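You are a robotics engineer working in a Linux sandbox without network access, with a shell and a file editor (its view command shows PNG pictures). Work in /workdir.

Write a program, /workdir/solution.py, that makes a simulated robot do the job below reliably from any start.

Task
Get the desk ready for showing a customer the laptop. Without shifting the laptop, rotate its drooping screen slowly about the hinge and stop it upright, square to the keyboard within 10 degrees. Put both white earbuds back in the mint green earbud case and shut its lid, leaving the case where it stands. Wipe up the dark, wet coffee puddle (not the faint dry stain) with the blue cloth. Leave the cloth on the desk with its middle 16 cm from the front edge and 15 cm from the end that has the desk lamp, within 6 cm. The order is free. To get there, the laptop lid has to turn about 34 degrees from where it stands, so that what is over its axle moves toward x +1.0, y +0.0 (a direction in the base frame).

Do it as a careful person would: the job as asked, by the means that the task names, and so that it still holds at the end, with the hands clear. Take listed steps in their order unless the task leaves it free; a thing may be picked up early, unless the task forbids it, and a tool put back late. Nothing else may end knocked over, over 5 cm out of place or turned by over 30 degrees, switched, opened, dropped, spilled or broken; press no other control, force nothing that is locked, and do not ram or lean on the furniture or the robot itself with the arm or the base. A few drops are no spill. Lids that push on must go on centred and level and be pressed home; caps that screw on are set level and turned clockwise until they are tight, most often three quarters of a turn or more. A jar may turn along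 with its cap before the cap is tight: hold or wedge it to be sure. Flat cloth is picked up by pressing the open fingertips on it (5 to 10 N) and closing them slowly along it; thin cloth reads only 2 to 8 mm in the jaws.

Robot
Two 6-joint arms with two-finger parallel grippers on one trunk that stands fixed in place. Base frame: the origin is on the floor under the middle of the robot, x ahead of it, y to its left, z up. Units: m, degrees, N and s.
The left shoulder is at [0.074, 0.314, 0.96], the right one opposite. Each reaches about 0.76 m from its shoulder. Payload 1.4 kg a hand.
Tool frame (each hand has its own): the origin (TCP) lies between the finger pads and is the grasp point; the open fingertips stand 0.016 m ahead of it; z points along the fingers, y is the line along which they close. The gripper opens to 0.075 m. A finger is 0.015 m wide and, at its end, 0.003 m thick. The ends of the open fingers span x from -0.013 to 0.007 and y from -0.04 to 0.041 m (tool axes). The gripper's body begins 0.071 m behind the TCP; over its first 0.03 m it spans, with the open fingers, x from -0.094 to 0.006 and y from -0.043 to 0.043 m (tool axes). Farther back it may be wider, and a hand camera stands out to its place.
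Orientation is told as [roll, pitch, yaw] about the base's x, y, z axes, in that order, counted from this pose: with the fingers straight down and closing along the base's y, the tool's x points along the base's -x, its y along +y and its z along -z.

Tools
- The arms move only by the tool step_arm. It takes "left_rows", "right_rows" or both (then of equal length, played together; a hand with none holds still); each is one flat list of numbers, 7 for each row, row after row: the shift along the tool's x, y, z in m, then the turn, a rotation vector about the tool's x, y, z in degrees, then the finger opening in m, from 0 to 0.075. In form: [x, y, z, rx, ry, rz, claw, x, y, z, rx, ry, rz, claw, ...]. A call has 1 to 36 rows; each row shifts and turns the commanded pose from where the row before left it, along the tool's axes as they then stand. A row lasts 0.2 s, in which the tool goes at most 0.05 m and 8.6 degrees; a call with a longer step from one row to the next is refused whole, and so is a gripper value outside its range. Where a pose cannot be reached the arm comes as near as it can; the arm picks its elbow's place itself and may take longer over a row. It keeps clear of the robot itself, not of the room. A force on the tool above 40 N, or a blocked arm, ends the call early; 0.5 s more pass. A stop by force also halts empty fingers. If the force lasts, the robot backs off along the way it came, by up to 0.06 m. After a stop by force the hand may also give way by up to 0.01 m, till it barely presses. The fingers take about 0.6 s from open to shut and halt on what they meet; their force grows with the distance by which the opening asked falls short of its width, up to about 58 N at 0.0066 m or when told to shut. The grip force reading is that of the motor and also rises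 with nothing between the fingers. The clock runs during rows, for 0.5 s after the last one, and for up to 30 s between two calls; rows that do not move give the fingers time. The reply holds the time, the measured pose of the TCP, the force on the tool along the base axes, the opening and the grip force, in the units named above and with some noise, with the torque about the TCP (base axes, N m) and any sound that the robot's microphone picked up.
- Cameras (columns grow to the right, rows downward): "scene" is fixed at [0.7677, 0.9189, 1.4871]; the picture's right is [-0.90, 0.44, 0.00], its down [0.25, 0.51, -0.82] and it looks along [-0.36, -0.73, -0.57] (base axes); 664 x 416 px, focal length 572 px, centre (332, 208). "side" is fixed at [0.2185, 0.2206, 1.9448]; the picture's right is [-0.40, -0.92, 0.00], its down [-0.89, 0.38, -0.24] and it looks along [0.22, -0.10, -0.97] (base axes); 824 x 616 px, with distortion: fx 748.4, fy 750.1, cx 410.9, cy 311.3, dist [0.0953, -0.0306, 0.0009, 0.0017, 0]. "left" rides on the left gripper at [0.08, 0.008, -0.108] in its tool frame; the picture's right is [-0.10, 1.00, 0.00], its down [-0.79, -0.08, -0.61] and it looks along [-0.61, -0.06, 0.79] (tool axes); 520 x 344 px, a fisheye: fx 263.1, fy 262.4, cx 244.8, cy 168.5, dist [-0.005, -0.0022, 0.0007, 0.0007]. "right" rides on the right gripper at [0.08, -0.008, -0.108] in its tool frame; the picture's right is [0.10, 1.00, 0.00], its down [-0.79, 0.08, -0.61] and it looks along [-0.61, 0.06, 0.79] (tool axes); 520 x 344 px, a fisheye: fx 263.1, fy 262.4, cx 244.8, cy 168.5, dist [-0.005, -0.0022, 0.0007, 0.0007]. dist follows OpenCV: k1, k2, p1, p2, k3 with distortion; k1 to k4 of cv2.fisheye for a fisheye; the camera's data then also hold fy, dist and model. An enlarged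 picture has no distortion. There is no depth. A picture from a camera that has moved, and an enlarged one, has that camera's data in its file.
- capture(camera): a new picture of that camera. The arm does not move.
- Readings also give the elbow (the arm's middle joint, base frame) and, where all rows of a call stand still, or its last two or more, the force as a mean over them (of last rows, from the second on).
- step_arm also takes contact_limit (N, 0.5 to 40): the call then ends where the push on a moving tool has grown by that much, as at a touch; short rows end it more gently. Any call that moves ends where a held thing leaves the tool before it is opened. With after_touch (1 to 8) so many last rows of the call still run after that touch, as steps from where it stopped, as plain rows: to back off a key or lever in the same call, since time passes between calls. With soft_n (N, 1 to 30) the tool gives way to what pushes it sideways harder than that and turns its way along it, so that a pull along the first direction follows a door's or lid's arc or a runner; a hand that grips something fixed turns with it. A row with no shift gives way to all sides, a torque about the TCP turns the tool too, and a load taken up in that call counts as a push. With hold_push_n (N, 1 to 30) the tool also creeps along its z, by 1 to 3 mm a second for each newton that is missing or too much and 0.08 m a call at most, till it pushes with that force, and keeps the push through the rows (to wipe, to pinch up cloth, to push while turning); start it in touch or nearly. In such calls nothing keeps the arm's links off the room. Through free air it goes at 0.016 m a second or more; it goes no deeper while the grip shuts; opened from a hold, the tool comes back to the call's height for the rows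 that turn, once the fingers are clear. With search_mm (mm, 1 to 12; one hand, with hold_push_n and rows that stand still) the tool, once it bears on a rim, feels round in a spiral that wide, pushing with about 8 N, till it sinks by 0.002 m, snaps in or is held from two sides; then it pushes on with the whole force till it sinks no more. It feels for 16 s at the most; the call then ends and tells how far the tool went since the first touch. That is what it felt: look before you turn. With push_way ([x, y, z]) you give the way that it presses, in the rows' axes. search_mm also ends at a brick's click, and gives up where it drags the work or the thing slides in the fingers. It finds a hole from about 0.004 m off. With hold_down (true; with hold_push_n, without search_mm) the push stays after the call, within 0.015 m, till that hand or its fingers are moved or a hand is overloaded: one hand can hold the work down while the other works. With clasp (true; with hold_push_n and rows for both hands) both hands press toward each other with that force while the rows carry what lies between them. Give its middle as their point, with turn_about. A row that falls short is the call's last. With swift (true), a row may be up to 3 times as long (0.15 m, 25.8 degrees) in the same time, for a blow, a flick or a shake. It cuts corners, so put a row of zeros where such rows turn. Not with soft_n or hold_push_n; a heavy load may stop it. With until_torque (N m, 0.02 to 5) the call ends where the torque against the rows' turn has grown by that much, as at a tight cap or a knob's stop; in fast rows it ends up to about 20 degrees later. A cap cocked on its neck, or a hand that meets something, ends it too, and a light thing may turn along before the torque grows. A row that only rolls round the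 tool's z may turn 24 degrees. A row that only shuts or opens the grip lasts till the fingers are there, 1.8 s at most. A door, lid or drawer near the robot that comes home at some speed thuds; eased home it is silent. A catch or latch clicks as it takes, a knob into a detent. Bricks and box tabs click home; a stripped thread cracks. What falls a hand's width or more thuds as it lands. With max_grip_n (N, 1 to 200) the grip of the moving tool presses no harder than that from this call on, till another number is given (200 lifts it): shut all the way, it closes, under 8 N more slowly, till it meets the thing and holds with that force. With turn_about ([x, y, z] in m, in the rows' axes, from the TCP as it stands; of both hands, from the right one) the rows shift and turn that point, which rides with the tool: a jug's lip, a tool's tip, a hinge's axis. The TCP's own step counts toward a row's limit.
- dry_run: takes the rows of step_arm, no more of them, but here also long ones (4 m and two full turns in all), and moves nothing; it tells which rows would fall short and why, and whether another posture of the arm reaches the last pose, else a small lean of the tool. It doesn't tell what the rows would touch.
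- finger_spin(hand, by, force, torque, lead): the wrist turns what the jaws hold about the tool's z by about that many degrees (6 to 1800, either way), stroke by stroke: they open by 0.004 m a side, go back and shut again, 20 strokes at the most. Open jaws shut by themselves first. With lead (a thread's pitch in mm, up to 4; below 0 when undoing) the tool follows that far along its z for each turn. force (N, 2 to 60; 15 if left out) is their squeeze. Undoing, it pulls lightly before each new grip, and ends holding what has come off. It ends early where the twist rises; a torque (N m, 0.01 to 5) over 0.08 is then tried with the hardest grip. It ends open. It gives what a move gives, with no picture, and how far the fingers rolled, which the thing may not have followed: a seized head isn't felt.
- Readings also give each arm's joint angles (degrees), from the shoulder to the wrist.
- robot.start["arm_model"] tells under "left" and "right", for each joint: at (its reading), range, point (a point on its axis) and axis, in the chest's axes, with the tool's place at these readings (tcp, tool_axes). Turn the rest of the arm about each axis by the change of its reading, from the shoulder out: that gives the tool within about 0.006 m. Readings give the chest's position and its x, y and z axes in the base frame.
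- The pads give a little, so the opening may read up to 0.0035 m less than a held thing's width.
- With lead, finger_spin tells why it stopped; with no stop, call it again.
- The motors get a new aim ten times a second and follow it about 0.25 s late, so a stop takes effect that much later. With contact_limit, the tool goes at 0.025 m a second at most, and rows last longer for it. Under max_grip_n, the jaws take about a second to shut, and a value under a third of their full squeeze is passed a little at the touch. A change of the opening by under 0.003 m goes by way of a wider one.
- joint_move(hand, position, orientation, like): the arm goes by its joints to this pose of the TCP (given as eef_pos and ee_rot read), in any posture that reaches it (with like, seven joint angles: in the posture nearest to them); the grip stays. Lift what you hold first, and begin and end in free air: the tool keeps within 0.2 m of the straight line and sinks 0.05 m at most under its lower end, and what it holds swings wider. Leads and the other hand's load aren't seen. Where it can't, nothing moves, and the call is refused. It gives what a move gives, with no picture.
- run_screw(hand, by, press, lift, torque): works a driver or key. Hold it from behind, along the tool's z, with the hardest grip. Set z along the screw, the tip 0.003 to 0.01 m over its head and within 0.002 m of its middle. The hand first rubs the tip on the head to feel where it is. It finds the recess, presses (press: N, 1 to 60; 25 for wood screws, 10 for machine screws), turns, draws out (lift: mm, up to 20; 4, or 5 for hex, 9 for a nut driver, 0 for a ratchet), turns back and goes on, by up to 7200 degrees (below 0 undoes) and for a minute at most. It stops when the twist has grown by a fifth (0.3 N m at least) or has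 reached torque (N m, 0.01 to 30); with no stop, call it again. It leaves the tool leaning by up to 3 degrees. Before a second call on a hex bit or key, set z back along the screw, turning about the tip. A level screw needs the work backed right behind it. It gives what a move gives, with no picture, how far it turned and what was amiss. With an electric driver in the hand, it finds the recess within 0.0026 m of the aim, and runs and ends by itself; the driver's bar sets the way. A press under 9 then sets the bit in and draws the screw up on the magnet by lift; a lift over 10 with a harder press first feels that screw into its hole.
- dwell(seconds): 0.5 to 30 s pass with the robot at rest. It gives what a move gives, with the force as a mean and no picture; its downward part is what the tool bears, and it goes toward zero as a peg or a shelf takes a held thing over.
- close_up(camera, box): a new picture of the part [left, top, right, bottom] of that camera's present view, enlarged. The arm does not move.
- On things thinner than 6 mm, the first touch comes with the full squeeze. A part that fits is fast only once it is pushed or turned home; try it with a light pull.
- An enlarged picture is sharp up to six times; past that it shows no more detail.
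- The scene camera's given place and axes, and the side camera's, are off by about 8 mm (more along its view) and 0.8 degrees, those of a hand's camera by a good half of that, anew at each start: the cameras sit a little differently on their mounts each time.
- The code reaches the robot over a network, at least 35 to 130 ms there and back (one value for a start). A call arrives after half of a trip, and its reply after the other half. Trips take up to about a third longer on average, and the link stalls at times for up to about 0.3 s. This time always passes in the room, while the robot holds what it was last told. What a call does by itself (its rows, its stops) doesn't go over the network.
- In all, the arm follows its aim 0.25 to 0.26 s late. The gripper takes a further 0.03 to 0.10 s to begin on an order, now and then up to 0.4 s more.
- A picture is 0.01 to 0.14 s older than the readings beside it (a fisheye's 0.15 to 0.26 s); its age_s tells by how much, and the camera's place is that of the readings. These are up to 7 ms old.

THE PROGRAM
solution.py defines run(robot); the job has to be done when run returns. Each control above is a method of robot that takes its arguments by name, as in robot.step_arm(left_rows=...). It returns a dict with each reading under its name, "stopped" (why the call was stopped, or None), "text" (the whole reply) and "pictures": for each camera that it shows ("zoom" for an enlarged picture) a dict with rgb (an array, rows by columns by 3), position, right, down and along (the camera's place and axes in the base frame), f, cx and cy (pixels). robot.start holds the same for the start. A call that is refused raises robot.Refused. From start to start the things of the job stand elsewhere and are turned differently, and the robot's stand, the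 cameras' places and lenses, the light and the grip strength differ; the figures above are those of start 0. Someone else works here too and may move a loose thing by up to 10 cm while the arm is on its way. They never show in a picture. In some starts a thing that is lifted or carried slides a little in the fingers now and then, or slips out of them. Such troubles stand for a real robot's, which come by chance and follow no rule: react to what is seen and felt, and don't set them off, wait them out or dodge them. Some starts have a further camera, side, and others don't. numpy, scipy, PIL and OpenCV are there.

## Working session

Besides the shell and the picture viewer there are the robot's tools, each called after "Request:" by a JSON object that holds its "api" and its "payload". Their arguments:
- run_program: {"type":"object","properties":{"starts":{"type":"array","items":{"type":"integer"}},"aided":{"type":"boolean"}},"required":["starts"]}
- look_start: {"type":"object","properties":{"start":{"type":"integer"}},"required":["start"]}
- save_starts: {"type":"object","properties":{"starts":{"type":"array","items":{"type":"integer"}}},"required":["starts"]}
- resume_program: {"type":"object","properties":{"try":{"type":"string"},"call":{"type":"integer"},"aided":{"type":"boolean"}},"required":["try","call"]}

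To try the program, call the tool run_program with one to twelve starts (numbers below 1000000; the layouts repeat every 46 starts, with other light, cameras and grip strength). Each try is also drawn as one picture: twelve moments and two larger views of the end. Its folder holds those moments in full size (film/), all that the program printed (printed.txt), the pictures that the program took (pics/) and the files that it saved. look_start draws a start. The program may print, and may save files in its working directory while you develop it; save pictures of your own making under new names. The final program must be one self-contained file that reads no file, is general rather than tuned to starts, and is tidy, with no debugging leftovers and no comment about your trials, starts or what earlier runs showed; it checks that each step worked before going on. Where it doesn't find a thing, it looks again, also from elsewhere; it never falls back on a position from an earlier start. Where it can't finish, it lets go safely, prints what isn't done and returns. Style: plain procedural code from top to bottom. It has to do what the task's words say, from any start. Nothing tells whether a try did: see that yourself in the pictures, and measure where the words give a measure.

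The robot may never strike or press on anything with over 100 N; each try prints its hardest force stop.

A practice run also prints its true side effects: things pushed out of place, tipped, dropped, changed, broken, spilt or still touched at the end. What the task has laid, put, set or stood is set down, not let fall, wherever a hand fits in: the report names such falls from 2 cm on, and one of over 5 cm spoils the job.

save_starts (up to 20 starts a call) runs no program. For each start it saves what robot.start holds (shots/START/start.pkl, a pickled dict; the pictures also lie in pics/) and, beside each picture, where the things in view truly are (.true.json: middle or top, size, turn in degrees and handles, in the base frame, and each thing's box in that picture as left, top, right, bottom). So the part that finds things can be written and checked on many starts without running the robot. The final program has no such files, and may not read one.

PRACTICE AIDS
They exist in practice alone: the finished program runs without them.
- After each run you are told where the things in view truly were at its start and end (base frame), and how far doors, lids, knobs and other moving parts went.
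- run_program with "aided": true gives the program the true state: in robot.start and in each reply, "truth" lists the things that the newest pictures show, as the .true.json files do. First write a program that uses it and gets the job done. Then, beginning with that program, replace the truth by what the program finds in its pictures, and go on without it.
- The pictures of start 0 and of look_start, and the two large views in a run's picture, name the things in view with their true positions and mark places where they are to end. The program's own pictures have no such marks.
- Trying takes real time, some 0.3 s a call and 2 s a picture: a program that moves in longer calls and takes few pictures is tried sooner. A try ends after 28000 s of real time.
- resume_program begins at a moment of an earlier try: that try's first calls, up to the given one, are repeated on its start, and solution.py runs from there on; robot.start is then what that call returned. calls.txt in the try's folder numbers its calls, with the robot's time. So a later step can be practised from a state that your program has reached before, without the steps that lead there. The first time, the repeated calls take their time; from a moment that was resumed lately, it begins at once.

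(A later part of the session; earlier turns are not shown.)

View /workdir/view/a.png

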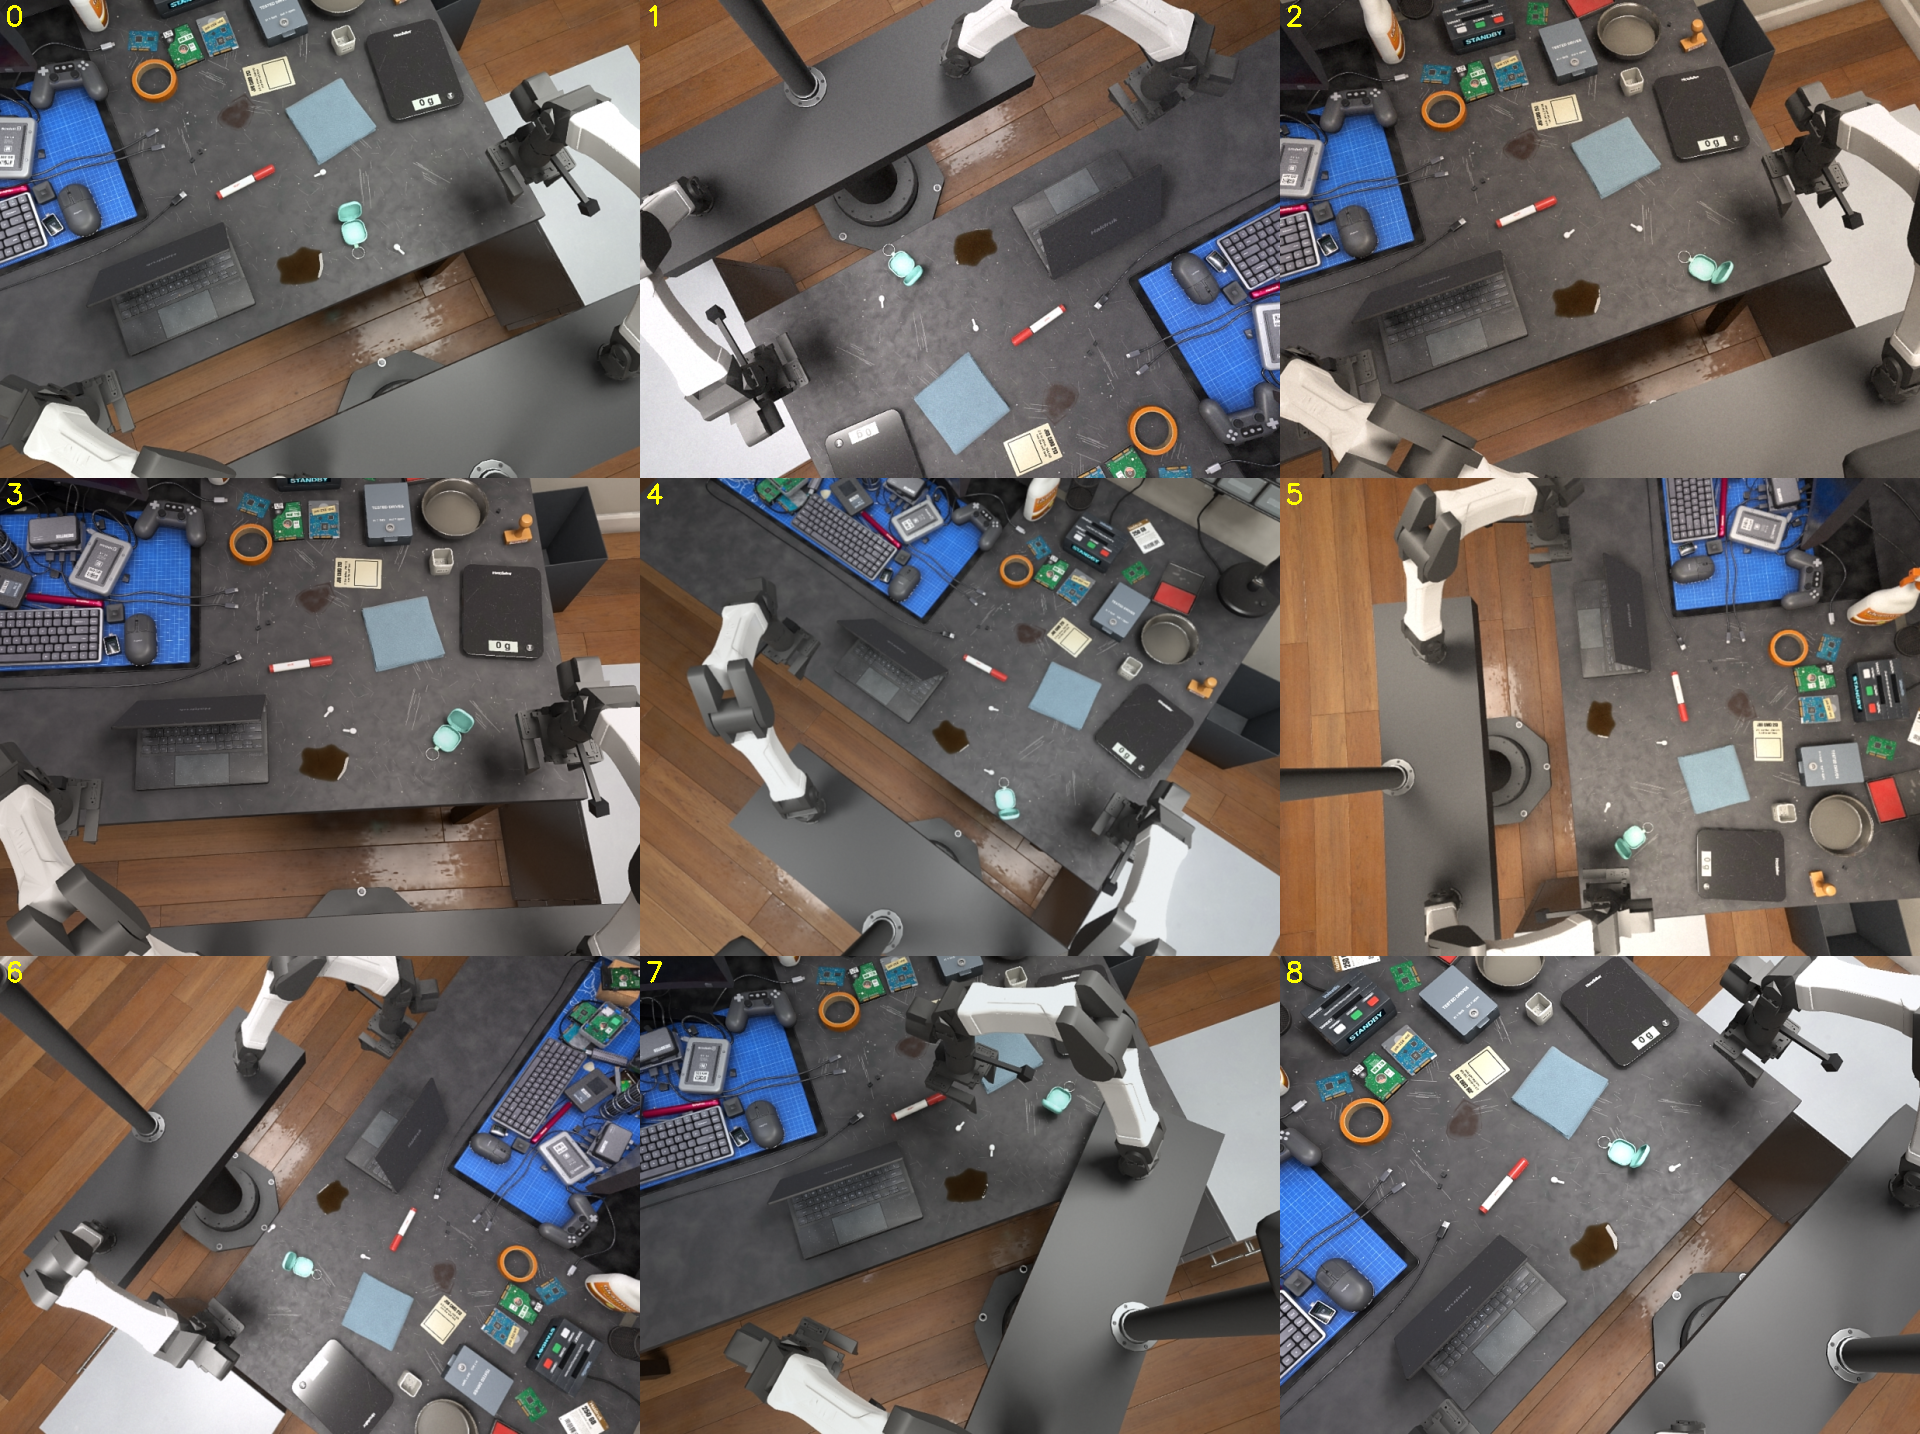

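View /workdir/view/b.png

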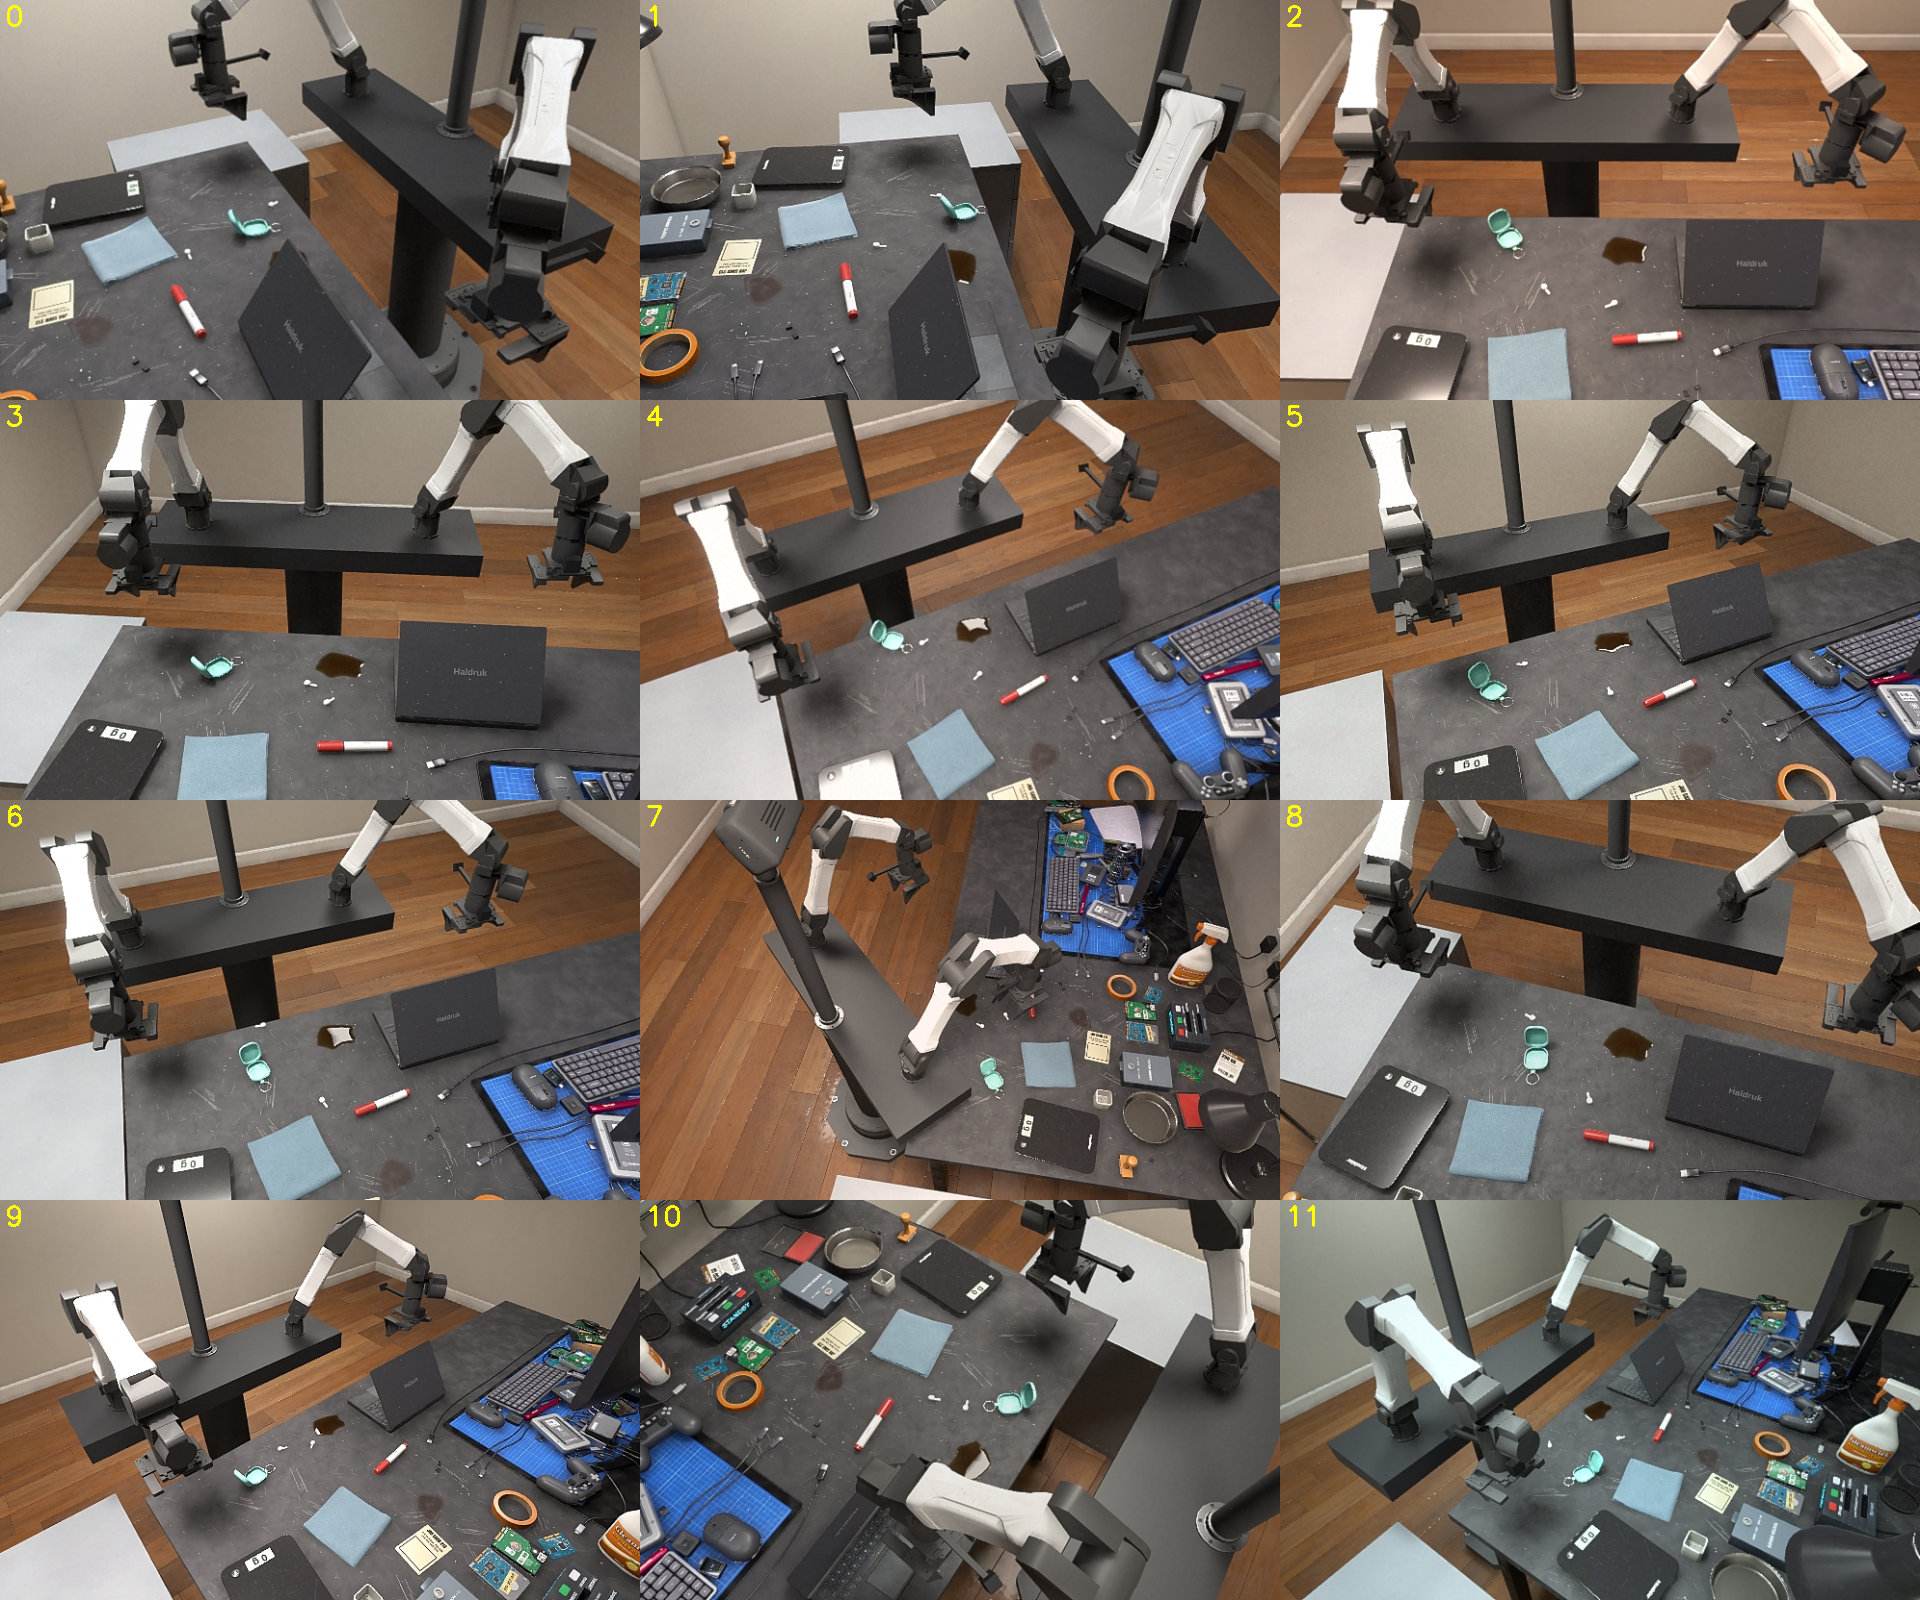

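Request:
{"api": "save_starts", "payload": {"starts": [30,31,32,33,34,35,36,37,38,39,40,41,42,43,44,45]}}

```text
shots/30: start.pkl, pics/000_scene.true.json, pics/000_right.true.json, pics/000_left.true.json, pics/000_side.true.json
shots/31: start.pkl, pics/000_scene.true.json, pics/000_right.true.json, pics/000_left.true.json, pics/000_side.true.json
shots/32: start.pkl, pics/000_scene.true.json, pics/000_right.true.json, pics/000_left.true.json, pics/000_side.true.json
shots/33: start.pkl, pics/000_scene.true.json, pics/000_right.true.json, pics/000_left.true.json, pics/000_side.true.json
shots/34: start.pkl, pics/000_scene.true.json, pics/000_right.true.json, pics/000_left.true.json, pics/000_side.true.json
shots/35: start.pkl, pics/000_scene.true.json, pics/000_right.true.json, pics/000_left.true.json, pics/000_side.true.json
shots/36: start.pkl, pics/000_scene.true.json, pics/000_right.true.json, pics/000_left.true.json, pics/000_side.true.json
shots/37: start.pkl, pics/000_scene.true.json, pics/000_right.true.json, pics/000_left.true.json, pics/000_side.true.json
shots/38: start.pkl, pics/000_scene.true.json, pics/000_right.true.json, pics/000_left.true.json, pics/000_side.true.json
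shots/39: start.pkl, pics/000_scene.true.json, pics/000_right.true.json, pics/000_left.true.json, pics/000_side.true.json
shots/40: start.pkl, pics/000_scene.true.json, pics/000_right.true.json, pics/000_left.true.json, pics/000_side.true.json
shots/41: start.pkl, pics/000_scene.true.json, pics/000_right.true.json, pics/000_left.true.json, pics/000_side.true.json
shots/42: start.pkl, pics/000_scene.true.json, pics/000_right.true.json, pics/000_left.true.json, pics/000_side.true.json
shots/43: start.pkl, pics/000_scene.true.json, pics/000_right.true.json, pics/000_left.true.json, pics/000_side.true.json
shots/44: start.pkl, pics/000_scene.true.json, pics/000_right.true.json, pics/000_left.true.json, pics/000_side.true.json
shots/45: start.pkl, pics/000_scene.true.json, pics/000_right.true.json, pics/000_left.true.json, pics/000_side.true.json
```

```bash
cd /workdir; cat > dev/tr.py <<'E'
import pickle,json,glob,os,numpy as np
def start(s): return pickle.load(open(f'/workdir/shots/{s}/start.pkl','rb'))
def truth(s):
    th={'buds':[]}
    for f in glob.glob(f'/workdir/shots/{s}/pics/*.true.json'):
        for t in json.load(open(f))['things']:
            k=t['name']
            if 'key' in k: continue
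            if k=='white earbud':
                if not any(b['centre']==t['centre'] for b in th['buds']): th['buds'].append(t)
            elif k=='mint earbud case' and 'top' in t: th['slot']=t
            else: th[k]=t
    return th
def all_starts(): return sorted(int(x) for x in os.listdir('/workdir/shots'))
E
cat > dev/summ.py <<'E'
from tr import *
for s in all_starts():
    d=start(s);th=truth(s)
    c=th['desk front corner'];a=np.radians(c['yaw']+90)
    R=np.array([[np.cos(a),-np.sin(a)],[np.sin(a),np.cos(a)]])
    o=np.array(c['top'][:2])+R@np.array([-0.14,-0.27])
    f=lambda p: np.round(R.T@(np.array(p[:2])-o),3).tolist()
    l=th.get('mint earbud case lid')
    cl=th['folded blue wiping cloth']
    e=np.array(cl['corners'][1])-cl['corners'][0]
    print(s,'S' if 'side' in d['pictures'] else '-','o',o.round(2),round(np.degrees(a)),'lap',f(th['laptop lid']['pivot']),th['laptop lid']['now'],'cloth',f(cl['centre']),round(np.degrees(np.arctan2(e[1],e[0])-a)),'case',l['pivot'][:2],round(np.degrees(np.arctan2(-l['axis'][0],l['axis'][1]))),l['now'],'buds',[(b['centre'][:2],b['yaw'],b['tilt']) for b in th['buds']],'L',np.round(d['left_eef_pos'],2),'R',np.round(d['right_eef_pos'],2))
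E
cd dev; python3 summ.py
```

```text
0 S o [ 0.36 -0.37] 0 lap [0.244, 0.77] 55.9 cloth [0.38, 0.335] 100 case [0.508, 0.017] -6 110.5 buds [([0.412, -0.053], -67.0, 0), ([0.633, 0.035], -179.0, 0)] L [0.29 0.57 0.89] R [ 0.4  -0.3   0.88]
1 S o [ 0.31 -0.37] 0 lap [0.244, 0.77] 55.9 cloth [0.38, 0.335] 100 case [0.39, 0.0] 18 110.5 buds [([0.416, -0.085], 65.0, 0), ([0.559, 0.069], -100.0, 0)] L [0.28 0.58 0.89] R [ 0.4  -0.3   0.88]
2 S o [ 0.31 -0.37] 0 lap [0.244, 0.77] 55.9 cloth [0.38, 0.335] 100 case [0.363, -0.128] -141 110.5 buds [([0.515, -0.018], 128.0, 0), ([0.55, 0.121], 22.0, 0)] L [0.3  0.56 0.89] R [ 0.4  -0.3   0.89]
3 S o [ 0.36 -0.42] 0 lap [0.244, 0.77] 55.9 cloth [0.38, 0.335] 100 case [0.514, -0.171] -42 110.5 buds [([0.523, 0.045], 170.0, 0), ([0.567, 0.087], -132.0, 0)] L [0.32 0.54 0.89] R [ 0.4  -0.3   0.88]
4 S o [ 0.31 -0.37] 0 lap [0.244, 0.77] 55.9 cloth [0.38, 0.335] 100 case [0.34, -0.08] -135 110.5 buds [([0.393, 0.014], -166.0, 0), ([0.543, 0.102], 22.0, 0)] L [0.29 0.57 0.89] R [ 0.4  -0.3   0.88]
5 S o [ 0.36 -0.42] 0 lap [0.244, 0.77] 55.9 cloth [0.38, 0.335] 100 case [0.493, -0.229] -147 110.5 buds [([0.452, -0.133], -31.0, 0), ([0.615, 0.022], -98.0, 0)] L [0.34 0.53 0.89] R [ 0.39 -0.3   0.88]
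6 S o [ 0.36 -0.37] 0 lap [0.244, 0.77] 55.9 cloth [0.38, 0.335] 100 case [0.483, -0.065] -166 110.5 buds [([0.371, -0.024], -9.0, 0), ([0.634, 0.065], 107.0, 0)] L [0.3  0.57 0.89] R [ 0.4  -0.3   0.89]
7 S o [-0.08 -0.45] -45 lap [0.244, 0.77] 55.9 cloth [0.38, 0.336] 99 case [0.261, -0.398] 81 110.5 buds [([0.345, -0.245], -158.0, 0), ([0.435, -0.269], -12.0, 0)] L [0.4  0.3  0.89] R [ 0.4  -0.3   0.88]
8 S o [ 0.31 -0.37] 0 lap [0.244, 0.77] 55.9 cloth [0.38, 0.335] 100 case [0.478, -0.032] -165 110.5 buds [([0.404, -0.077], -17.0, 0), ([0.556, 0.109], -62.0, 0)] L [0.29 0.57 0.89] R [ 0.4  -0.3   0.88]
9 S o [ 0.31 -0.37] 0 lap [0.244, 0.77] 55.9 cloth [0.38, 0.335] 100 case [0.442, -0.149] -83 110.5 buds [([0.401, -0.01], 163.0, 0), ([0.444, 0.061], 37.0, 0)] L [0.3  0.56 0.89] R [ 0.4  -0.3   0.89]
10 S o [ 0.31 -0.42] 0 lap [0.244, 0.77] 55.9 cloth [0.38, 0.335] 100 case [0.39, -0.08] -138 110.5 buds [([0.487, -0.009], 19.0, 0), ([0.556, 0.015], -66.0, 0)] L [0.31 0.3  0.89] R [ 0.4  -0.3   0.88]
11 S o [ 0.26 -0.37] 0 lap [0.244, 0.77] 55.9 cloth [0.38, 0.335] 100 case [0.487, -0.071] 66 110.5 buds [([0.327, -0.056], -136.0, 0), ([0.489, 0.081], 149.0, 0)] L [0.3  0.57 0.9 ] R [ 0.4  -0.3   0.89]
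12 S o [ 0.31 -0.37] 0 lap [0.244, 0.77] 55.9 cloth [0.38, 0.335] 100 case [0.437, -0.121] 167 110.5 buds [([0.375, -0.037], -131.0, 0), ([0.574, 0.053], -106.0, 0)] L [0.31 0.56 0.89] R [ 0.4  -0.3   0.88]
13 S o [ 0.31 -0.37] 0 lap [0.244, 0.77] 55.9 cloth [0.38, 0.335] 100 case [0.366, -0.023] 41 110.5 buds [([0.491, -0.058], -9.0, 0), ([0.548, 0.118], 94.0, 0)] L [0.28 0.57 0.89] R [ 0.4  -0.3   0.88]
14 S o [ 0.31 -0.37] 0 lap [0.244, 0.77] 55.9 cloth [0.38, 0.335] 100 case [0.455, -0.142] -45 110.5 buds [([0.443, 0.042], 35.0, 0), ([0.51, 0.136], -41.0, 0)] L [0.3  0.56 0.89] R [ 0.4  -0.3   0.88]
15 S o [-0.11 -0.48] -45 lap [0.244, 0.77] 55.9 cloth [0.38, 0.334] 100 case [0.264, -0.434] -139 110.5 buds [([0.229, -0.286], 116.0, 0), ([0.423, -0.32], -21.0, 0)] L [0.4  0.3  0.89] R [ 0.4  -0.3   0.89]
16 S o [ 0.31 -0.37] 0 lap [0.244, 0.77] 55.9 cloth [0.38, 0.335] 100 case [0.371, -0.117] 172 110.5 buds [([0.333, -0.032], 47.0, 0), ([0.455, 0.046], -97.0, 0)] L [0.3  0.56 0.89] R [ 0.39 -0.3   0.88]
17 S o [ 0.31 -0.47] 0 lap [0.244, 0.77] 55.9 cloth [0.38, 0.335] 100 case [0.415, -0.112] 63 110.5 buds [([0.427, -0.032], 15.0, 0), ([0.537, 0.045], 27.0, 0)] L [0.31 0.3  0.89] R [ 0.4  -0.3   0.88]
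18 S o [ 0.36 -0.32] 0 lap [0.244, 0.77] 55.9 cloth [0.38, 0.335] 100 case [0.552, -0.116] -27 110.5 buds [([0.411, 0.074], -89.0, 0), ([0.621, 0.152], 179.0, 0)] L [0.28 0.58 0.89] R [ 0.4  -0.3   0.88]
19 S o [ 0.31 -0.37] 0 lap [0.244, 0.77] 55.9 cloth [0.38, 0.335] 100 case [0.327, 0.003] 125 110.5 buds [([0.479, -0.031], 60.0, 0), ([0.533, 0.042], -130.0, 0)] L [0.28 0.58 0.89] R [ 0.39 -0.3   0.89]
20 S o [ 0.31 -0.32] 0 lap [0.244, 0.77] 55.9 cloth [0.38, 0.335] 100 case [0.451, -0.098] -40 110.5 buds [([0.397, 0.02], -172.0, 0), ([0.45, 0.049], -160.0, 0)] L [0.28 0.58 0.89] R [ 0.4  -0.3   0.89]
21 S o [ 0.31 -0.32] 0 lap [0.244, 0.77] 55.9 cloth [0.38, 0.335] 100 case [0.522, 0.062] 141 110.5 buds [([0.476, 0.1], 90.0, 0), ([0.562, 0.17], 68.0, 0)] L [0.25 0.59 0.89] R [ 0.4  -0.3   0.88]
22 S o [ 0.31 -0.37] 0 lap [0.244, 0.77] 55.9 cloth [0.38, 0.335] 100 case [0.414, -0.027] -1 110.5 buds [([0.428, 0.047], -161.0, 0), ([0.561, 0.146], -130.0, 0)] L [0.28 0.58 0.89] R [ 0.39 -0.3   0.88]
23 S o [ 0.31 -0.37] 0 lap [0.244, 0.77] 55.9 cloth [0.38, 0.335] 100 case [0.53, -0.061] 21 110.5 buds [([0.473, 0.082], 82.0, 0), ([0.569, 0.125], 150.0, 0)] L [0.29 0.57 0.89] R [ 0.4  -0.3   0.88]
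24 S o [ 0.26 -0.37] 0 lap [0.244, 0.77] 55.9 cloth [0.38, 0.335] 100 case [0.423, -0.091] 171 110.5 buds [([0.326, -0.014], 178.0, 0), ([0.446, 0.092], -85.0, 0)] L [0.29 0.57 0.89] R [ 0.4  -0.3   0.88]
25 S o [ 0.31 -0.32] 0 lap [0.244, 0.77] 55.9 cloth [0.38, 0.335] 100 case [0.434, 0.114] 101 110.5 buds [([0.498, 0.107], -147.0, 0), ([0.54, 0.156], 99.0, 0)] L [0.24 0.6  0.89] R [ 0.4  -0.3   0.88]
26 S o [ 0.31 -0.37] 0 lap [0.244, 0.77] 55.9 cloth [0.38, 0.335] 100 case [0.424, -0.119] -132 110.5 buds [([0.34, -0.087], 39.0, 0), ([0.567, 0.118], -113.0, 0)] L [0.3  0.56 0.89] R [ 0.4  -0.3   0.88]
27 S o [ 0.36 -0.32] 0 lap [0.244, 0.77] 55.9 cloth [0.38, 0.335] 100 case [0.531, -0.014] -102 110.5 buds [([0.438, 0.034], 134.0, 0), ([0.596, 0.162], 151.0, 0)] L [0.27 0.59 0.89] R [ 0.4  -0.3   0.89]
28 S o [ 0.26 -0.32] 0 lap [0.244, 0.77] 55.9 cloth [0.38, 0.335] 100 case [0.361, 0.013] 3 110.5 buds [([0.348, 0.066], 176.0, 0), ([0.451, 0.102], -135.0, 0)] L [0.25 0.6  0.89] R [ 0.4  -0.3   0.88]
29 S o [ 0.31 -0.47] 0 lap [0.244, 0.77] 55.9 cloth [0.38, 0.335] 100 case [0.508, -0.143] 128 110.5 buds [([0.4, -0.187], -25.0, 0), ([0.48, 0.016], 89.0, 0)] L [0.31 0.3  0.89] R [ 0.4  -0.3   0.88]
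30 S o [ 0.31 -0.37] 0 lap [0.244, 0.77] 55.9 cloth [0.38, 0.335] 100 case [0.354, -0.085] 163 110.5 buds [([0.393, -0.014], -46.0, 0), ([0.554, 0.112], -49.0, 0)] L [0.29 0.57 0.89] R [ 0.4  -0.3   0.89]
31 S o [ 0.26 -0.37] 0 lap [0.244, 0.77] 55.9 cloth [0.38, 0.335] 100 case [0.274, 0.019] -136 110.5 buds [([0.399, 0.046], 129.0, 0), ([0.431, 0.093], 24.0, 0)] L [0.26 0.59 0.89] R [ 0.4  -0.3   0.88]
32 S o [ 0.31 -0.32] 0 lap [0.244, 0.77] 55.9 cloth [0.38, 0.335] 100 case [0.392, -0.037] -51 110.5 buds [([0.456, 0.127], 148.0, 0), ([0.503, 0.193], 94.0, 0)] L [0.25 0.59 0.89] R [ 0.4  -0.3   0.88]
33 S o [ 0.31 -0.37] 0 lap [0.244, 0.77] 55.9 cloth [0.38, 0.335] 100 case [0.445, -0.129] 24 110.5 buds [([0.512, 0.053], 121.0, 0), ([0.525, 0.118], 153.0, 0)] L [0.3  0.56 0.89] R [ 0.4  -0.3   0.88]
34 S o [ 0.36 -0.37] 0 lap [0.244, 0.77] 55.9 cloth [0.38, 0.335] 100 case [0.558, -0.146] -31 110.5 buds [([0.493, 0.065], -139.0, 0), ([0.622, 0.111], 49.0, 0)] L [0.31 0.56 0.89] R [ 0.4  -0.3   0.88]
35 S o [ 0.31 -0.42] 0 lap [0.244, 0.77] 55.9 cloth [0.38, 0.335] 100 case [0.389, -0.109] -45 110.5 buds [([0.477, -0.012], 77.0, 0), ([0.499, 0.058], -180.0, 0)] L [0.31 0.55 0.89] R [ 0.4  -0.3   0.88]
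36 S o [ 0.31 -0.32] 0 lap [0.244, 0.77] 55.9 cloth [0.38, 0.335] 100 case [0.499, 0.024] 33 110.5 buds [([0.406, 0.098], -108.0, 0), ([0.568, 0.189], -176.0, 0)] L [0.26 0.59 0.89] R [ 0.4  -0.3   0.88]
37 S o [ 0.31 -0.32] 0 lap [0.244, 0.77] 55.9 cloth [0.38, 0.335] 100 case [0.393, -0.067] -37 110.5 buds [([0.405, 0.069], -90.0, 0), ([0.463, 0.138], 85.0, 0)] L [0.26 0.59 0.9 ] R [ 0.4  -0.3   0.89]
38 S o [ 0.31 -0.37] 0 lap [0.244, 0.77] 55.9 cloth [0.38, 0.335] 100 case [0.378, -0.115] -180 110.5 buds [([0.425, 0.008], -36.0, 0), ([0.58, 0.046], 86.0, 0)] L [0.3  0.56 0.89] R [ 0.39 -0.3   0.88]
39 S o [ 0.26 -0.37] 0 lap [0.244, 0.77] 55.9 cloth [0.38, 0.335] 100 case [0.388, -0.065] -157 110.5 buds [([0.369, 0.018], -141.0, 0), ([0.48, 0.035], -149.0, 0)] L [0.29 0.57 0.89] R [ 0.4  -0.3   0.88]
40 S o [ 0.31 -0.37] 0 lap [0.244, 0.77] 55.9 cloth [0.38, 0.335] 100 case [0.354, 0.025] 178 110.5 buds [([0.449, 0.04], 66.0, 0), ([0.52, 0.138], -148.0, 0)] L [0.27 0.59 0.89] R [ 0.39 -0.3   0.88]
41 S o [ 0.31 -0.37] 0 lap [0.244, 0.77] 55.9 cloth [0.38, 0.335] 100 case [0.384, -0.107] 126 110.5 buds [([0.395, -0.037], -145.0, 0), ([0.573, 0.107], -33.0, 0)] L [0.3  0.56 0.89] R [ 0.39 -0.3   0.88]
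42 S o [-0.11 -0.48] -45 lap [0.244, 0.77] 55.9 cloth [0.38, 0.334] 100 case [0.272, -0.305] 39 110.5 buds [([0.204, -0.255], -141.0, 0), ([0.364, -0.253], -59.0, 0)] L [0.4  0.3  0.89] R [ 0.4  -0.3   0.88]
43 S o [ 0.36 -0.37] 0 lap [0.244, 0.77] 55.9 cloth [0.38, 0.335] 100 case [0.474, -0.101] -77 110.5 buds [([0.552, -0.045], 86.0, 0), ([0.597, 0.003], 105.0, 0)] L [0.3  0.56 0.89] R [ 0.4  -0.3   0.88]
44 S o [ 0.31 -0.32] 0 lap [0.244, 0.77] 55.9 cloth [0.38, 0.335] 100 case [0.401, -0.026] 63 110.5 buds [([0.493, 0.076], -63.0, 0), ([0.519, 0.125], 90.0, 0)] L [0.27 0.59 0.89] R [ 0.4  -0.3   0.88]
45 S o [ 0.36 -0.37] 0 lap [0.244, 0.77] 55.9 cloth [0.38, 0.335] 100 case [0.541, -0.087] -18 110.5 buds [([0.494, 0.056], 93.0, 0), ([0.586, 0.077], 158.0, 0)] L [0.3  0.57 0.89] R [ 0.4  -0.3   0.89]
```

```bash
cd /workdir
cat > dev/base0.py <<'E'
import time, pickle
import numpy as np, cv2
from scipy.spatial.transform import Rotation as Rot
R0=np.diag([-1.,1,-1])
def rot(rpy): return Rot.from_euler('xyz',rpy,degrees=True).as_matrix()@R0
def rpy(R): return Rot.from_matrix(R@R0).as_euler('xyz',degrees=True)
def pose(r,h): return np.array(r[h+'_eef_pos']),rot(r[h+'_ee_rot'])
def rows_to(p0,Ra,p1,Rb,grip,step=0.03,turn=7,n=None):
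    rv=Rot.from_matrix(Ra.T@Rb).as_rotvec()
    if n is None: n=int(max(1,np.ceil(np.linalg.norm(p1-p0)/step),np.ceil(np.degrees(np.linalg.norm(rv))/turn)))
    out=[];R=Ra
    for i in range(n):
        out+=list(R.T@(p1-p0)/n)+list(np.degrees(rv)/n)+[grip]
        R=R@Rot.from_rotvec(rv/n).as_matrix()
    return [float(x) for x in out]
CMD={}
def brief(r,h):
    return f"t={r['t']} pos={r[h+'_eef_pos']} rot={r[h+'_ee_rot']} F={r[h+'_contact_force']} w={r[h+'_gripper_width']} gf={r[h+'_grip_force']} stop={r['stopped']}"
def go(robot,h,p,R,grip,step=0.03,n=None,**kw):
    p=np.array(p,float)
    rows=rows_to(*CMD[h],p,R,grip,step,n=n)
    t=time.time()
    r=robot.step_arm(**{h+'_rows':rows},**kw)
    CMD[h]=(p,R)
    print('cmd',p.round(4),rpy(R).round(1),'|',brief(r,h),'pics',list(r.get('pictures',{})),'real',round(time.time()-t,2))
    return r
def proj(c,P):
    d=np.atleast_2d(P)-c['position']
    X=np.stack([d@c['right'],d@c['down'],d@c['along']],-1)
    K=np.array([[c['f'],0,c['cx']],[0,c.get('fy',c['f']),c['cy']],[0,0,1.]])
    if c.get('model')=='fisheye': return cv2.fisheye.projectPoints(X[None],np.zeros(3),np.zeros(3),K,np.array(c['dist'],float))[0][0]
    return cv2.projectPoints(X,np.zeros(3),np.zeros(3),K,np.array(c.get('dist',[0]*5),float))[0][:,0]
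def zoom(robot,cam,c,P,half):
    u,v=proj(c,P)[0]
    H,W=c['rgb'].shape[:2]
    hw=half;hh=half*H/W
    u=np.clip(u,hw,W-hw);v=np.clip(v,hh,H-hh)
    t=time.time()
    r=robot.close_up(camera=cam,box=[int(u-hw),int(v-hh),int(u+hw),int(v+hh)])
    z=r['pictures']['zoom']
    print('zoom',cam,z['rgb'].shape,z['f'],z['cx'],z['cy'],round(time.time()-t,2))
    return z
E
cat dev/base0.py > solution.py; cat >> solution.py <<'E'
def run(robot):
    s=robot.start
    for h in('left','right'): CMD[h]=pose(s,h)
    T={}
    for t in s['truth']: T.setdefault(t['name'],[]).append(t)
    print({k:len(v) for k,v in T.items()})
    case=np.array([0.482,0.02,0.755])
    zoom(robot,'side',s['pictures']['side'],case,68)
    zoom(robot,'side',s['pictures']['side'],[0.47,0.16,0.75],68)
    h='right'
    r=go(robot,h,[0.40,-0.2,0.92],rot([0,0,0]),0.075)
    print(r['text'])
    r=go(robot,h,[0.44,0.02,0.88],rot([0,0,0]),0.075)
    r=go(robot,h,[0.44,0.02,0.88],rot([0,0,0]),0.075)
    r=go(robot,h,[0.46,0.02,0.83],rot([0,0,0]),0.075)
    t=time.time();r=robot.capture(camera='right');print(time.time()-t,r['text'])
    c=r['pictures']['right']
    zoom(robot,'right',c,case,60)
    r=go(robot,h,[0.412,-0.053,0.81],rot([0,0,23]),0.03)
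    r=robot.capture(camera='right');c=r['pictures']['right']
    zoom(robot,'right',c,[0.412,-0.053,0.775],90)
    r=go(robot,h,[0.412,-0.053,0.81],rot([0,0,23]),0.0,n=5)
    r=robot.capture(camera='right');c=r['pictures']['right']
    zoom(robot,'right',c,[0.412,-0.053,0.775],90)
    r=go(robot,h,[0.412,-0.053,0.75],rot([0,0,23]),0.0,step=0.002,contact_limit=4) if False else r
    zoom(robot,'scene',s['pictures']['scene'],[0.412,-0.053,0.83],80)
    print(robot.dry_run(right_rows=rows_to(*CMD[h],np.array([0.74,-0.035,0.76]),rot([0,0,0]),0.075,n=1))['text'])
E
```

```text
(no output)
```

Request:
{"api": "run_program", "payload": {"starts": [0], "aided": true}}

```text
start 0: the program ran to its end; ended at 9 s after 16 calls; force stops 0; side effects: none; picture: runs/004_start0/film.png
truly, at the start (base frame, m): laptop lid middle [0.555, 0.4, 0.844], turned to 55.9 degrees (shut 0.0, open 115.0); white earbud middle [0.412, -0.053, 0.755], turned -67.0 degrees; mint earbud case top [0.482, 0.02, 0.752], turned -97.0 degrees; white earbud middle [0.633, 0.035, 0.755], turned -179.0 degrees; mint earbud case lid middle [0.526, 0.015, 0.785], turned to 110.5 degrees (shut 0.0, open 125.0); folded blue wiping cloth middle [0.74, -0.035, 0.753], its own corners [[0.653, 0.029, 0.751], [0.653, 0.022, 0.753], [0.657, 0.024, 0.754], [0.661, 0.027, 0.756]], 27% lying open; desk front corner top [0.5, -0.1, 0.75], turned -90.0 degrees; laptop control key middle [0.502, 0.512, 0.765], slid to -0.0 (shut 0.0, open 0.001); laptop fn key middle [0.502, 0.495, 0.765], slid to -0.0 (shut 0.0, open 0.001); laptop sys key middle [0.502, 0.478, 0.765], slid to -0.0 (shut 0.0, open 0.001); laptop alt key middle [0.502, 0.462, 0.765], slid to -0.0 (shut 0.0, open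 0.001); laptop shift key middle [0.519, 0.504, 0.765], slid to -0.0 (shut 0.0, open 0.001); laptop z key middle [0.519, 0.478, 0.765], slid to -0.0 (shut 0.0, open 0.001); laptop x key middle [0.519, 0.462, 0.765], slid to -0.0 (shut 0.0, open 0.001); laptop caps key middle [0.537, 0.508, 0.765], slid to -0.0 (shut 0.0, open 0.001); laptop a key middle [0.537, 0.486, 0.765], slid to -0.0 (shut 0.0, open 0.001)
truly, at the end (base frame, m): laptop lid middle [0.555, 0.4, 0.844], turned to 55.9 degrees (shut 0.0, open 115.0); white earbud middle [0.412, -0.053, 0.755], turned -67.0 degrees; mint earbud case top [0.482, 0.02, 0.752], turned -97.0 degrees; white earbud middle [0.633, 0.035, 0.755], turned -179.0 degrees; mint earbud case lid middle [0.526, 0.015, 0.785], turned to 110.5 degrees (shut 0.0, open 125.0); folded blue wiping cloth middle [0.74, -0.035, 0.753], its own corners [[0.653, 0.029, 0.751], [0.653, 0.022, 0.753], [0.657, 0.024, 0.754], [0.661, 0.027, 0.756]], 27% lying open; desk front corner top [0.5, -0.1, 0.75], turned -90.0 degrees; earbud case ring middle [0.439, 0.029, 0.752], turned to -0.0 degrees (shut 0.0, open 100.0); mint earbud case middle [0.478, 0.02, 0.757], turned -97.0 degrees; laptop control key middle [0.502, 0.512, 0.765], slid to -0.0 (shut 0.0, open 0.001); laptop fn key middle [0.502, 0.495, 0.765], slid to -0.0 (shut 0.0, open 0.001); laptop sys key middle [0.502, 0.478, 0.765], slid to -0.0 (shut 0.0, open 0.001); laptop alt key middle [0.502, 0.462, 0.765], slid to -0.0 (shut 0.0, open 0.001); laptop shift key middle [0.519, 0.504, 0.765], slid to -0.0 (shut 0.0, open 0.001); laptop z key middle [0.519, 0.478, 0.765], slid to -0.0 (shut 0.0, open 0.001); laptop x key middle [0.519, 0.462, 0.765], slid to -0.0 (shut 0.0, open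 0.001)
truly, parts that move: laptop lid turns from 0 (shut) to 115 (open) degrees: 55.9 at the start, 55.9 to 55.9 on the way, 55.9 at the end; mint earbud case lid turns from 0 (shut) to 125 (open) degrees: 110.5 at the start, 110.5 to 110.5 on the way, 110.5 at the end; laptop control key slides from 0 (shut) to 1 (open) mm: -0 at the start, -0 to -0 on the way, -0 at the end; laptop fn key slides from 0 (shut) to 1 (open) mm: -0 at the start, -0 to -0 on the way, -0 at the end; laptop sys key slides from 0 (shut) to 1 (open) mm: -0 at the start, -0 to -0 on the way, -0 at the end; laptop alt key slides from 0 (shut) to 1 (open) mm: -0 at the start, -0 to -0 on the way, -0 at the end; laptop shift key slides from 0 (shut) to 1 (open) mm: -0 at the start, -0 to -0 on the way, -0 at the end; laptop z key slides from 0 (shut) to 1 (open) mm: -0 at the start, -0 to -0 on the way, -0 at the end
 2, 'mint earbud case': 1, 'mint earbud case lid': 1, 'folded blue wiping cloth': 1, 'desk front corner': 1, 'laptop control key': 1, 'laptop fn key': 1, 'laptop sys key': 1, 'laptop alt key': 1, 'laptop shift key': 1, 'laptop z key': 1, 'laptop x key': 1, 'laptop caps key': 1, 'laptop a key': 1}
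zoom side (613, 824, 3) 4512.0 123.1 404.4 1.75
zoom side (613, 824, 3) 4512.0 573.9 164.3 1.36
cmd [ 0.4  -0.2   0.92] [0. 0. 0.] | t=1.8 pos=[0.3986, -0.2017, 0.9215] rot=[0.4, -0.1, 0.1] F=[-8.5, -2.2, -2.1] w=0.0751 gf=0.0 stop=None pics [] real 1.72
t: 1.8
left_eef_pos: [0.2858, 0.5747, 0.8899]
left_ee_rot: [1.0, -0.6, 0.1]
left_contact_force: [0.6, 0.5, -0.5]
left_ft_torque: [0.0, 0.01, 0.0]
left_gripper_width: 0.0751
left_grip_force: 0.0
left_joint angles: [-45.4, 26.3, 0.0, 92.7, 59.9, 90.3, -45.3]
left_elbow: [0.1561, 0.3969, 1.1972]
right_eef_pos: [0.3986, -0.2017, 0.9215]
right_ee_rot: [0.4, -0.1, 0.1]
right_contact_force: [-8.5, -2.2, -2.1]
right_ft_torque: [0.07, -0.02, -0.02]
right_gripper_width: 0.0751
right_grip_force: 0.0
right_joint angles: [14.2, 28.0, 0.0, 82.8, 69.0, 89.6, 14.1]
right_elbow: [0.1998, -0.2649, 1.1931]
right joints allow a turn about the tool's z of: [100.0, -140.0]
chest position: [-0.0, 0.0001, 0.9601]
chest axes: [[1.0, 0.0, 0.0], [0.0, 1.0, 0.0], [0.0, 0.0, 1.0]]
cmd [0.44 0.02 0.88] [0. 0. 0.] | t=3.9 pos=[0.4375, -0.0103, 0.8859] rot=[1.4, -1.1, 0.2] F=[-3.5, -3.5, -2.2] w=0.0751 gf=0.0 stop=None pics [] real 1.88
cmd [0.44 0.02 0.88] [0. 0. 0.] | t=4.7 pos=[0.4377, -0.0102, 0.886] rot=[1.5, -1.1, 0.2] F=[-7.5, -5.9, -2.6] w=0.0751 gf=0.1 stop=None pics [] real 0.69
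cmd [0.46 0.02 0.83] [0. 0. 0.] | t=5.7 pos=[0.4512, -0.0104, 0.8362] rot=[0.7, -0.1, 0.0] F=[-7.0, -3.5, -0.1] w=0.0751 gf=0.0 stop=None pics [] real 0.94
1.7727551460266113 taken
zoom right (520, 520, 3) 1075.4 125.3 396.2 1.13
cmd [ 0.412 -0.053  0.81 ] [ 0.  0. 23.] | t=7.3 pos=[0.4036, -0.0846, 0.8109] rot=[0.0, 0.3, 22.8] F=[8.5, 4.6, -1.0] w=0.0303 gf=0.1 stop=None pics [] real 1.28
zoom right (520, 520, 3) 698.3 153.7 281.3 1.04
cmd [ 0.412 -0.053  0.81 ] [ 0.  0. 23.] | t=9.2 pos=[0.4024, -0.0865, 0.8099] rot=[0.0, 0.6, 23.1] F=[3.6, 2.6, -0.6] w=0.0 gf=40.0 stop=None pics [] real 1.51
zoom right (520, 520, 3) 698.3 150.6 278.2 0.98
zoom scene (416, 664, 3) 2371.6 552.0 307.6 0.8
right hand would fall short: row 1 (row 1: the arm can't take that pose from this posture; short by 0.24 m and 16.0 degrees; no clear posture reaches the last pose from here)
```

```bash
cd /workdir; ls runs/004_start0 runs/004_start0/pics runs/004_start0/film | head -70; cat runs/004_start0/calls.txt | cut -c1-150 | head -20
```

```text
runs/004_start0:
calls.txt
film
film.png
pics
printed.txt
solution.py

runs/004_start0/film:
00_0s.png
01_0s.png
02_0s.png
03_6s.png
04_6s.png
05_6s.png
06_6s.png
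07_6s.png
08_6s.png
09_9s.png
10_9s.png
11_9s.png

runs/004_start0/pics:
000_left.json
000_left.png
000_right.json
000_right.png
000_scene.json
000_scene.png
000_side.json
000_side.png
001_zoom.json
001_zoom.png
002_zoom.json
002_zoom.png
008_right.json
008_right.png
009_zoom.json
009_zoom.png
011_right.json
011_right.png
012_zoom.json
012_zoom.png
014_right.json
014_right.png
015_zoom.json
015_zoom.png
016_zoom.json
016_zoom.png
1 0.1 s close_up
2 0.2 s close_up
3 1.8 s step_arm
4 3.9 s step_arm
5 4.7 s step_arm
6 5.7 s step_arm
7 5.7 s capture
8 5.8 s close_up
9 7.3 s step_arm
10 7.3 s capture
11 7.4 s close_up
12 9.2 s step_arm
13 9.2 s capture
14 9.3 s close_up
15 9.3 s close_up
16 9.4 s dry_run
```

```bash
cd /workdir; cat > dev/tile.py <<'E'
import sys,cv2,numpy as np
# tile.py out cols width files...
out,cols,w=sys.argv[1],int(sys.argv[2]),int(sys.argv[3])
ims=[]
for f in sys.argv[4:]:
    im=cv2.imread(f)
    if im is None: continue
    im=cv2.resize(im,(w,int(w*im.shape[0]/im.shape[1])),interpolation=cv2.INTER_AREA if w<im.shape[1] else cv2.INTER_CUBIC)
    p=f.split('/')
    lab=(p[1].split('start')[-1]+' ' if p[0]=='runs' else '')+p[-1][:-4]
    cv2.putText(im,lab,(3,14),0,0.45,(0,0,0),3);cv2.putText(im,lab,(3,14),0,0.45,(0,255,255),1)
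    ims.append(im)
rows=[]
for i in range(0,len(ims),cols):
    r=ims[i:i+cols];h=max(x.shape[0] for x in r)
    r=np.hstack([np.pad(x,((0,h-x.shape[0]),(0,0),(0,0))) for x in r])
    rows.append(np.pad(r,((0,0),(0,cols*w-r.shape[1]),(0,0))))
cv2.imwrite(out,np.vstack(rows))
E
P=runs/004_start0/pics; python3 dev/tile.py view/a.png 3 520 $P/001_zoom.png $P/002_zoom.png $P/016_zoom.png $P/008_right.png $P/011_right.png $P/014_right.png $P/009_zoom.png $P/012_zoom.png $P/015_zoom.png
```

```text
(no output)
```

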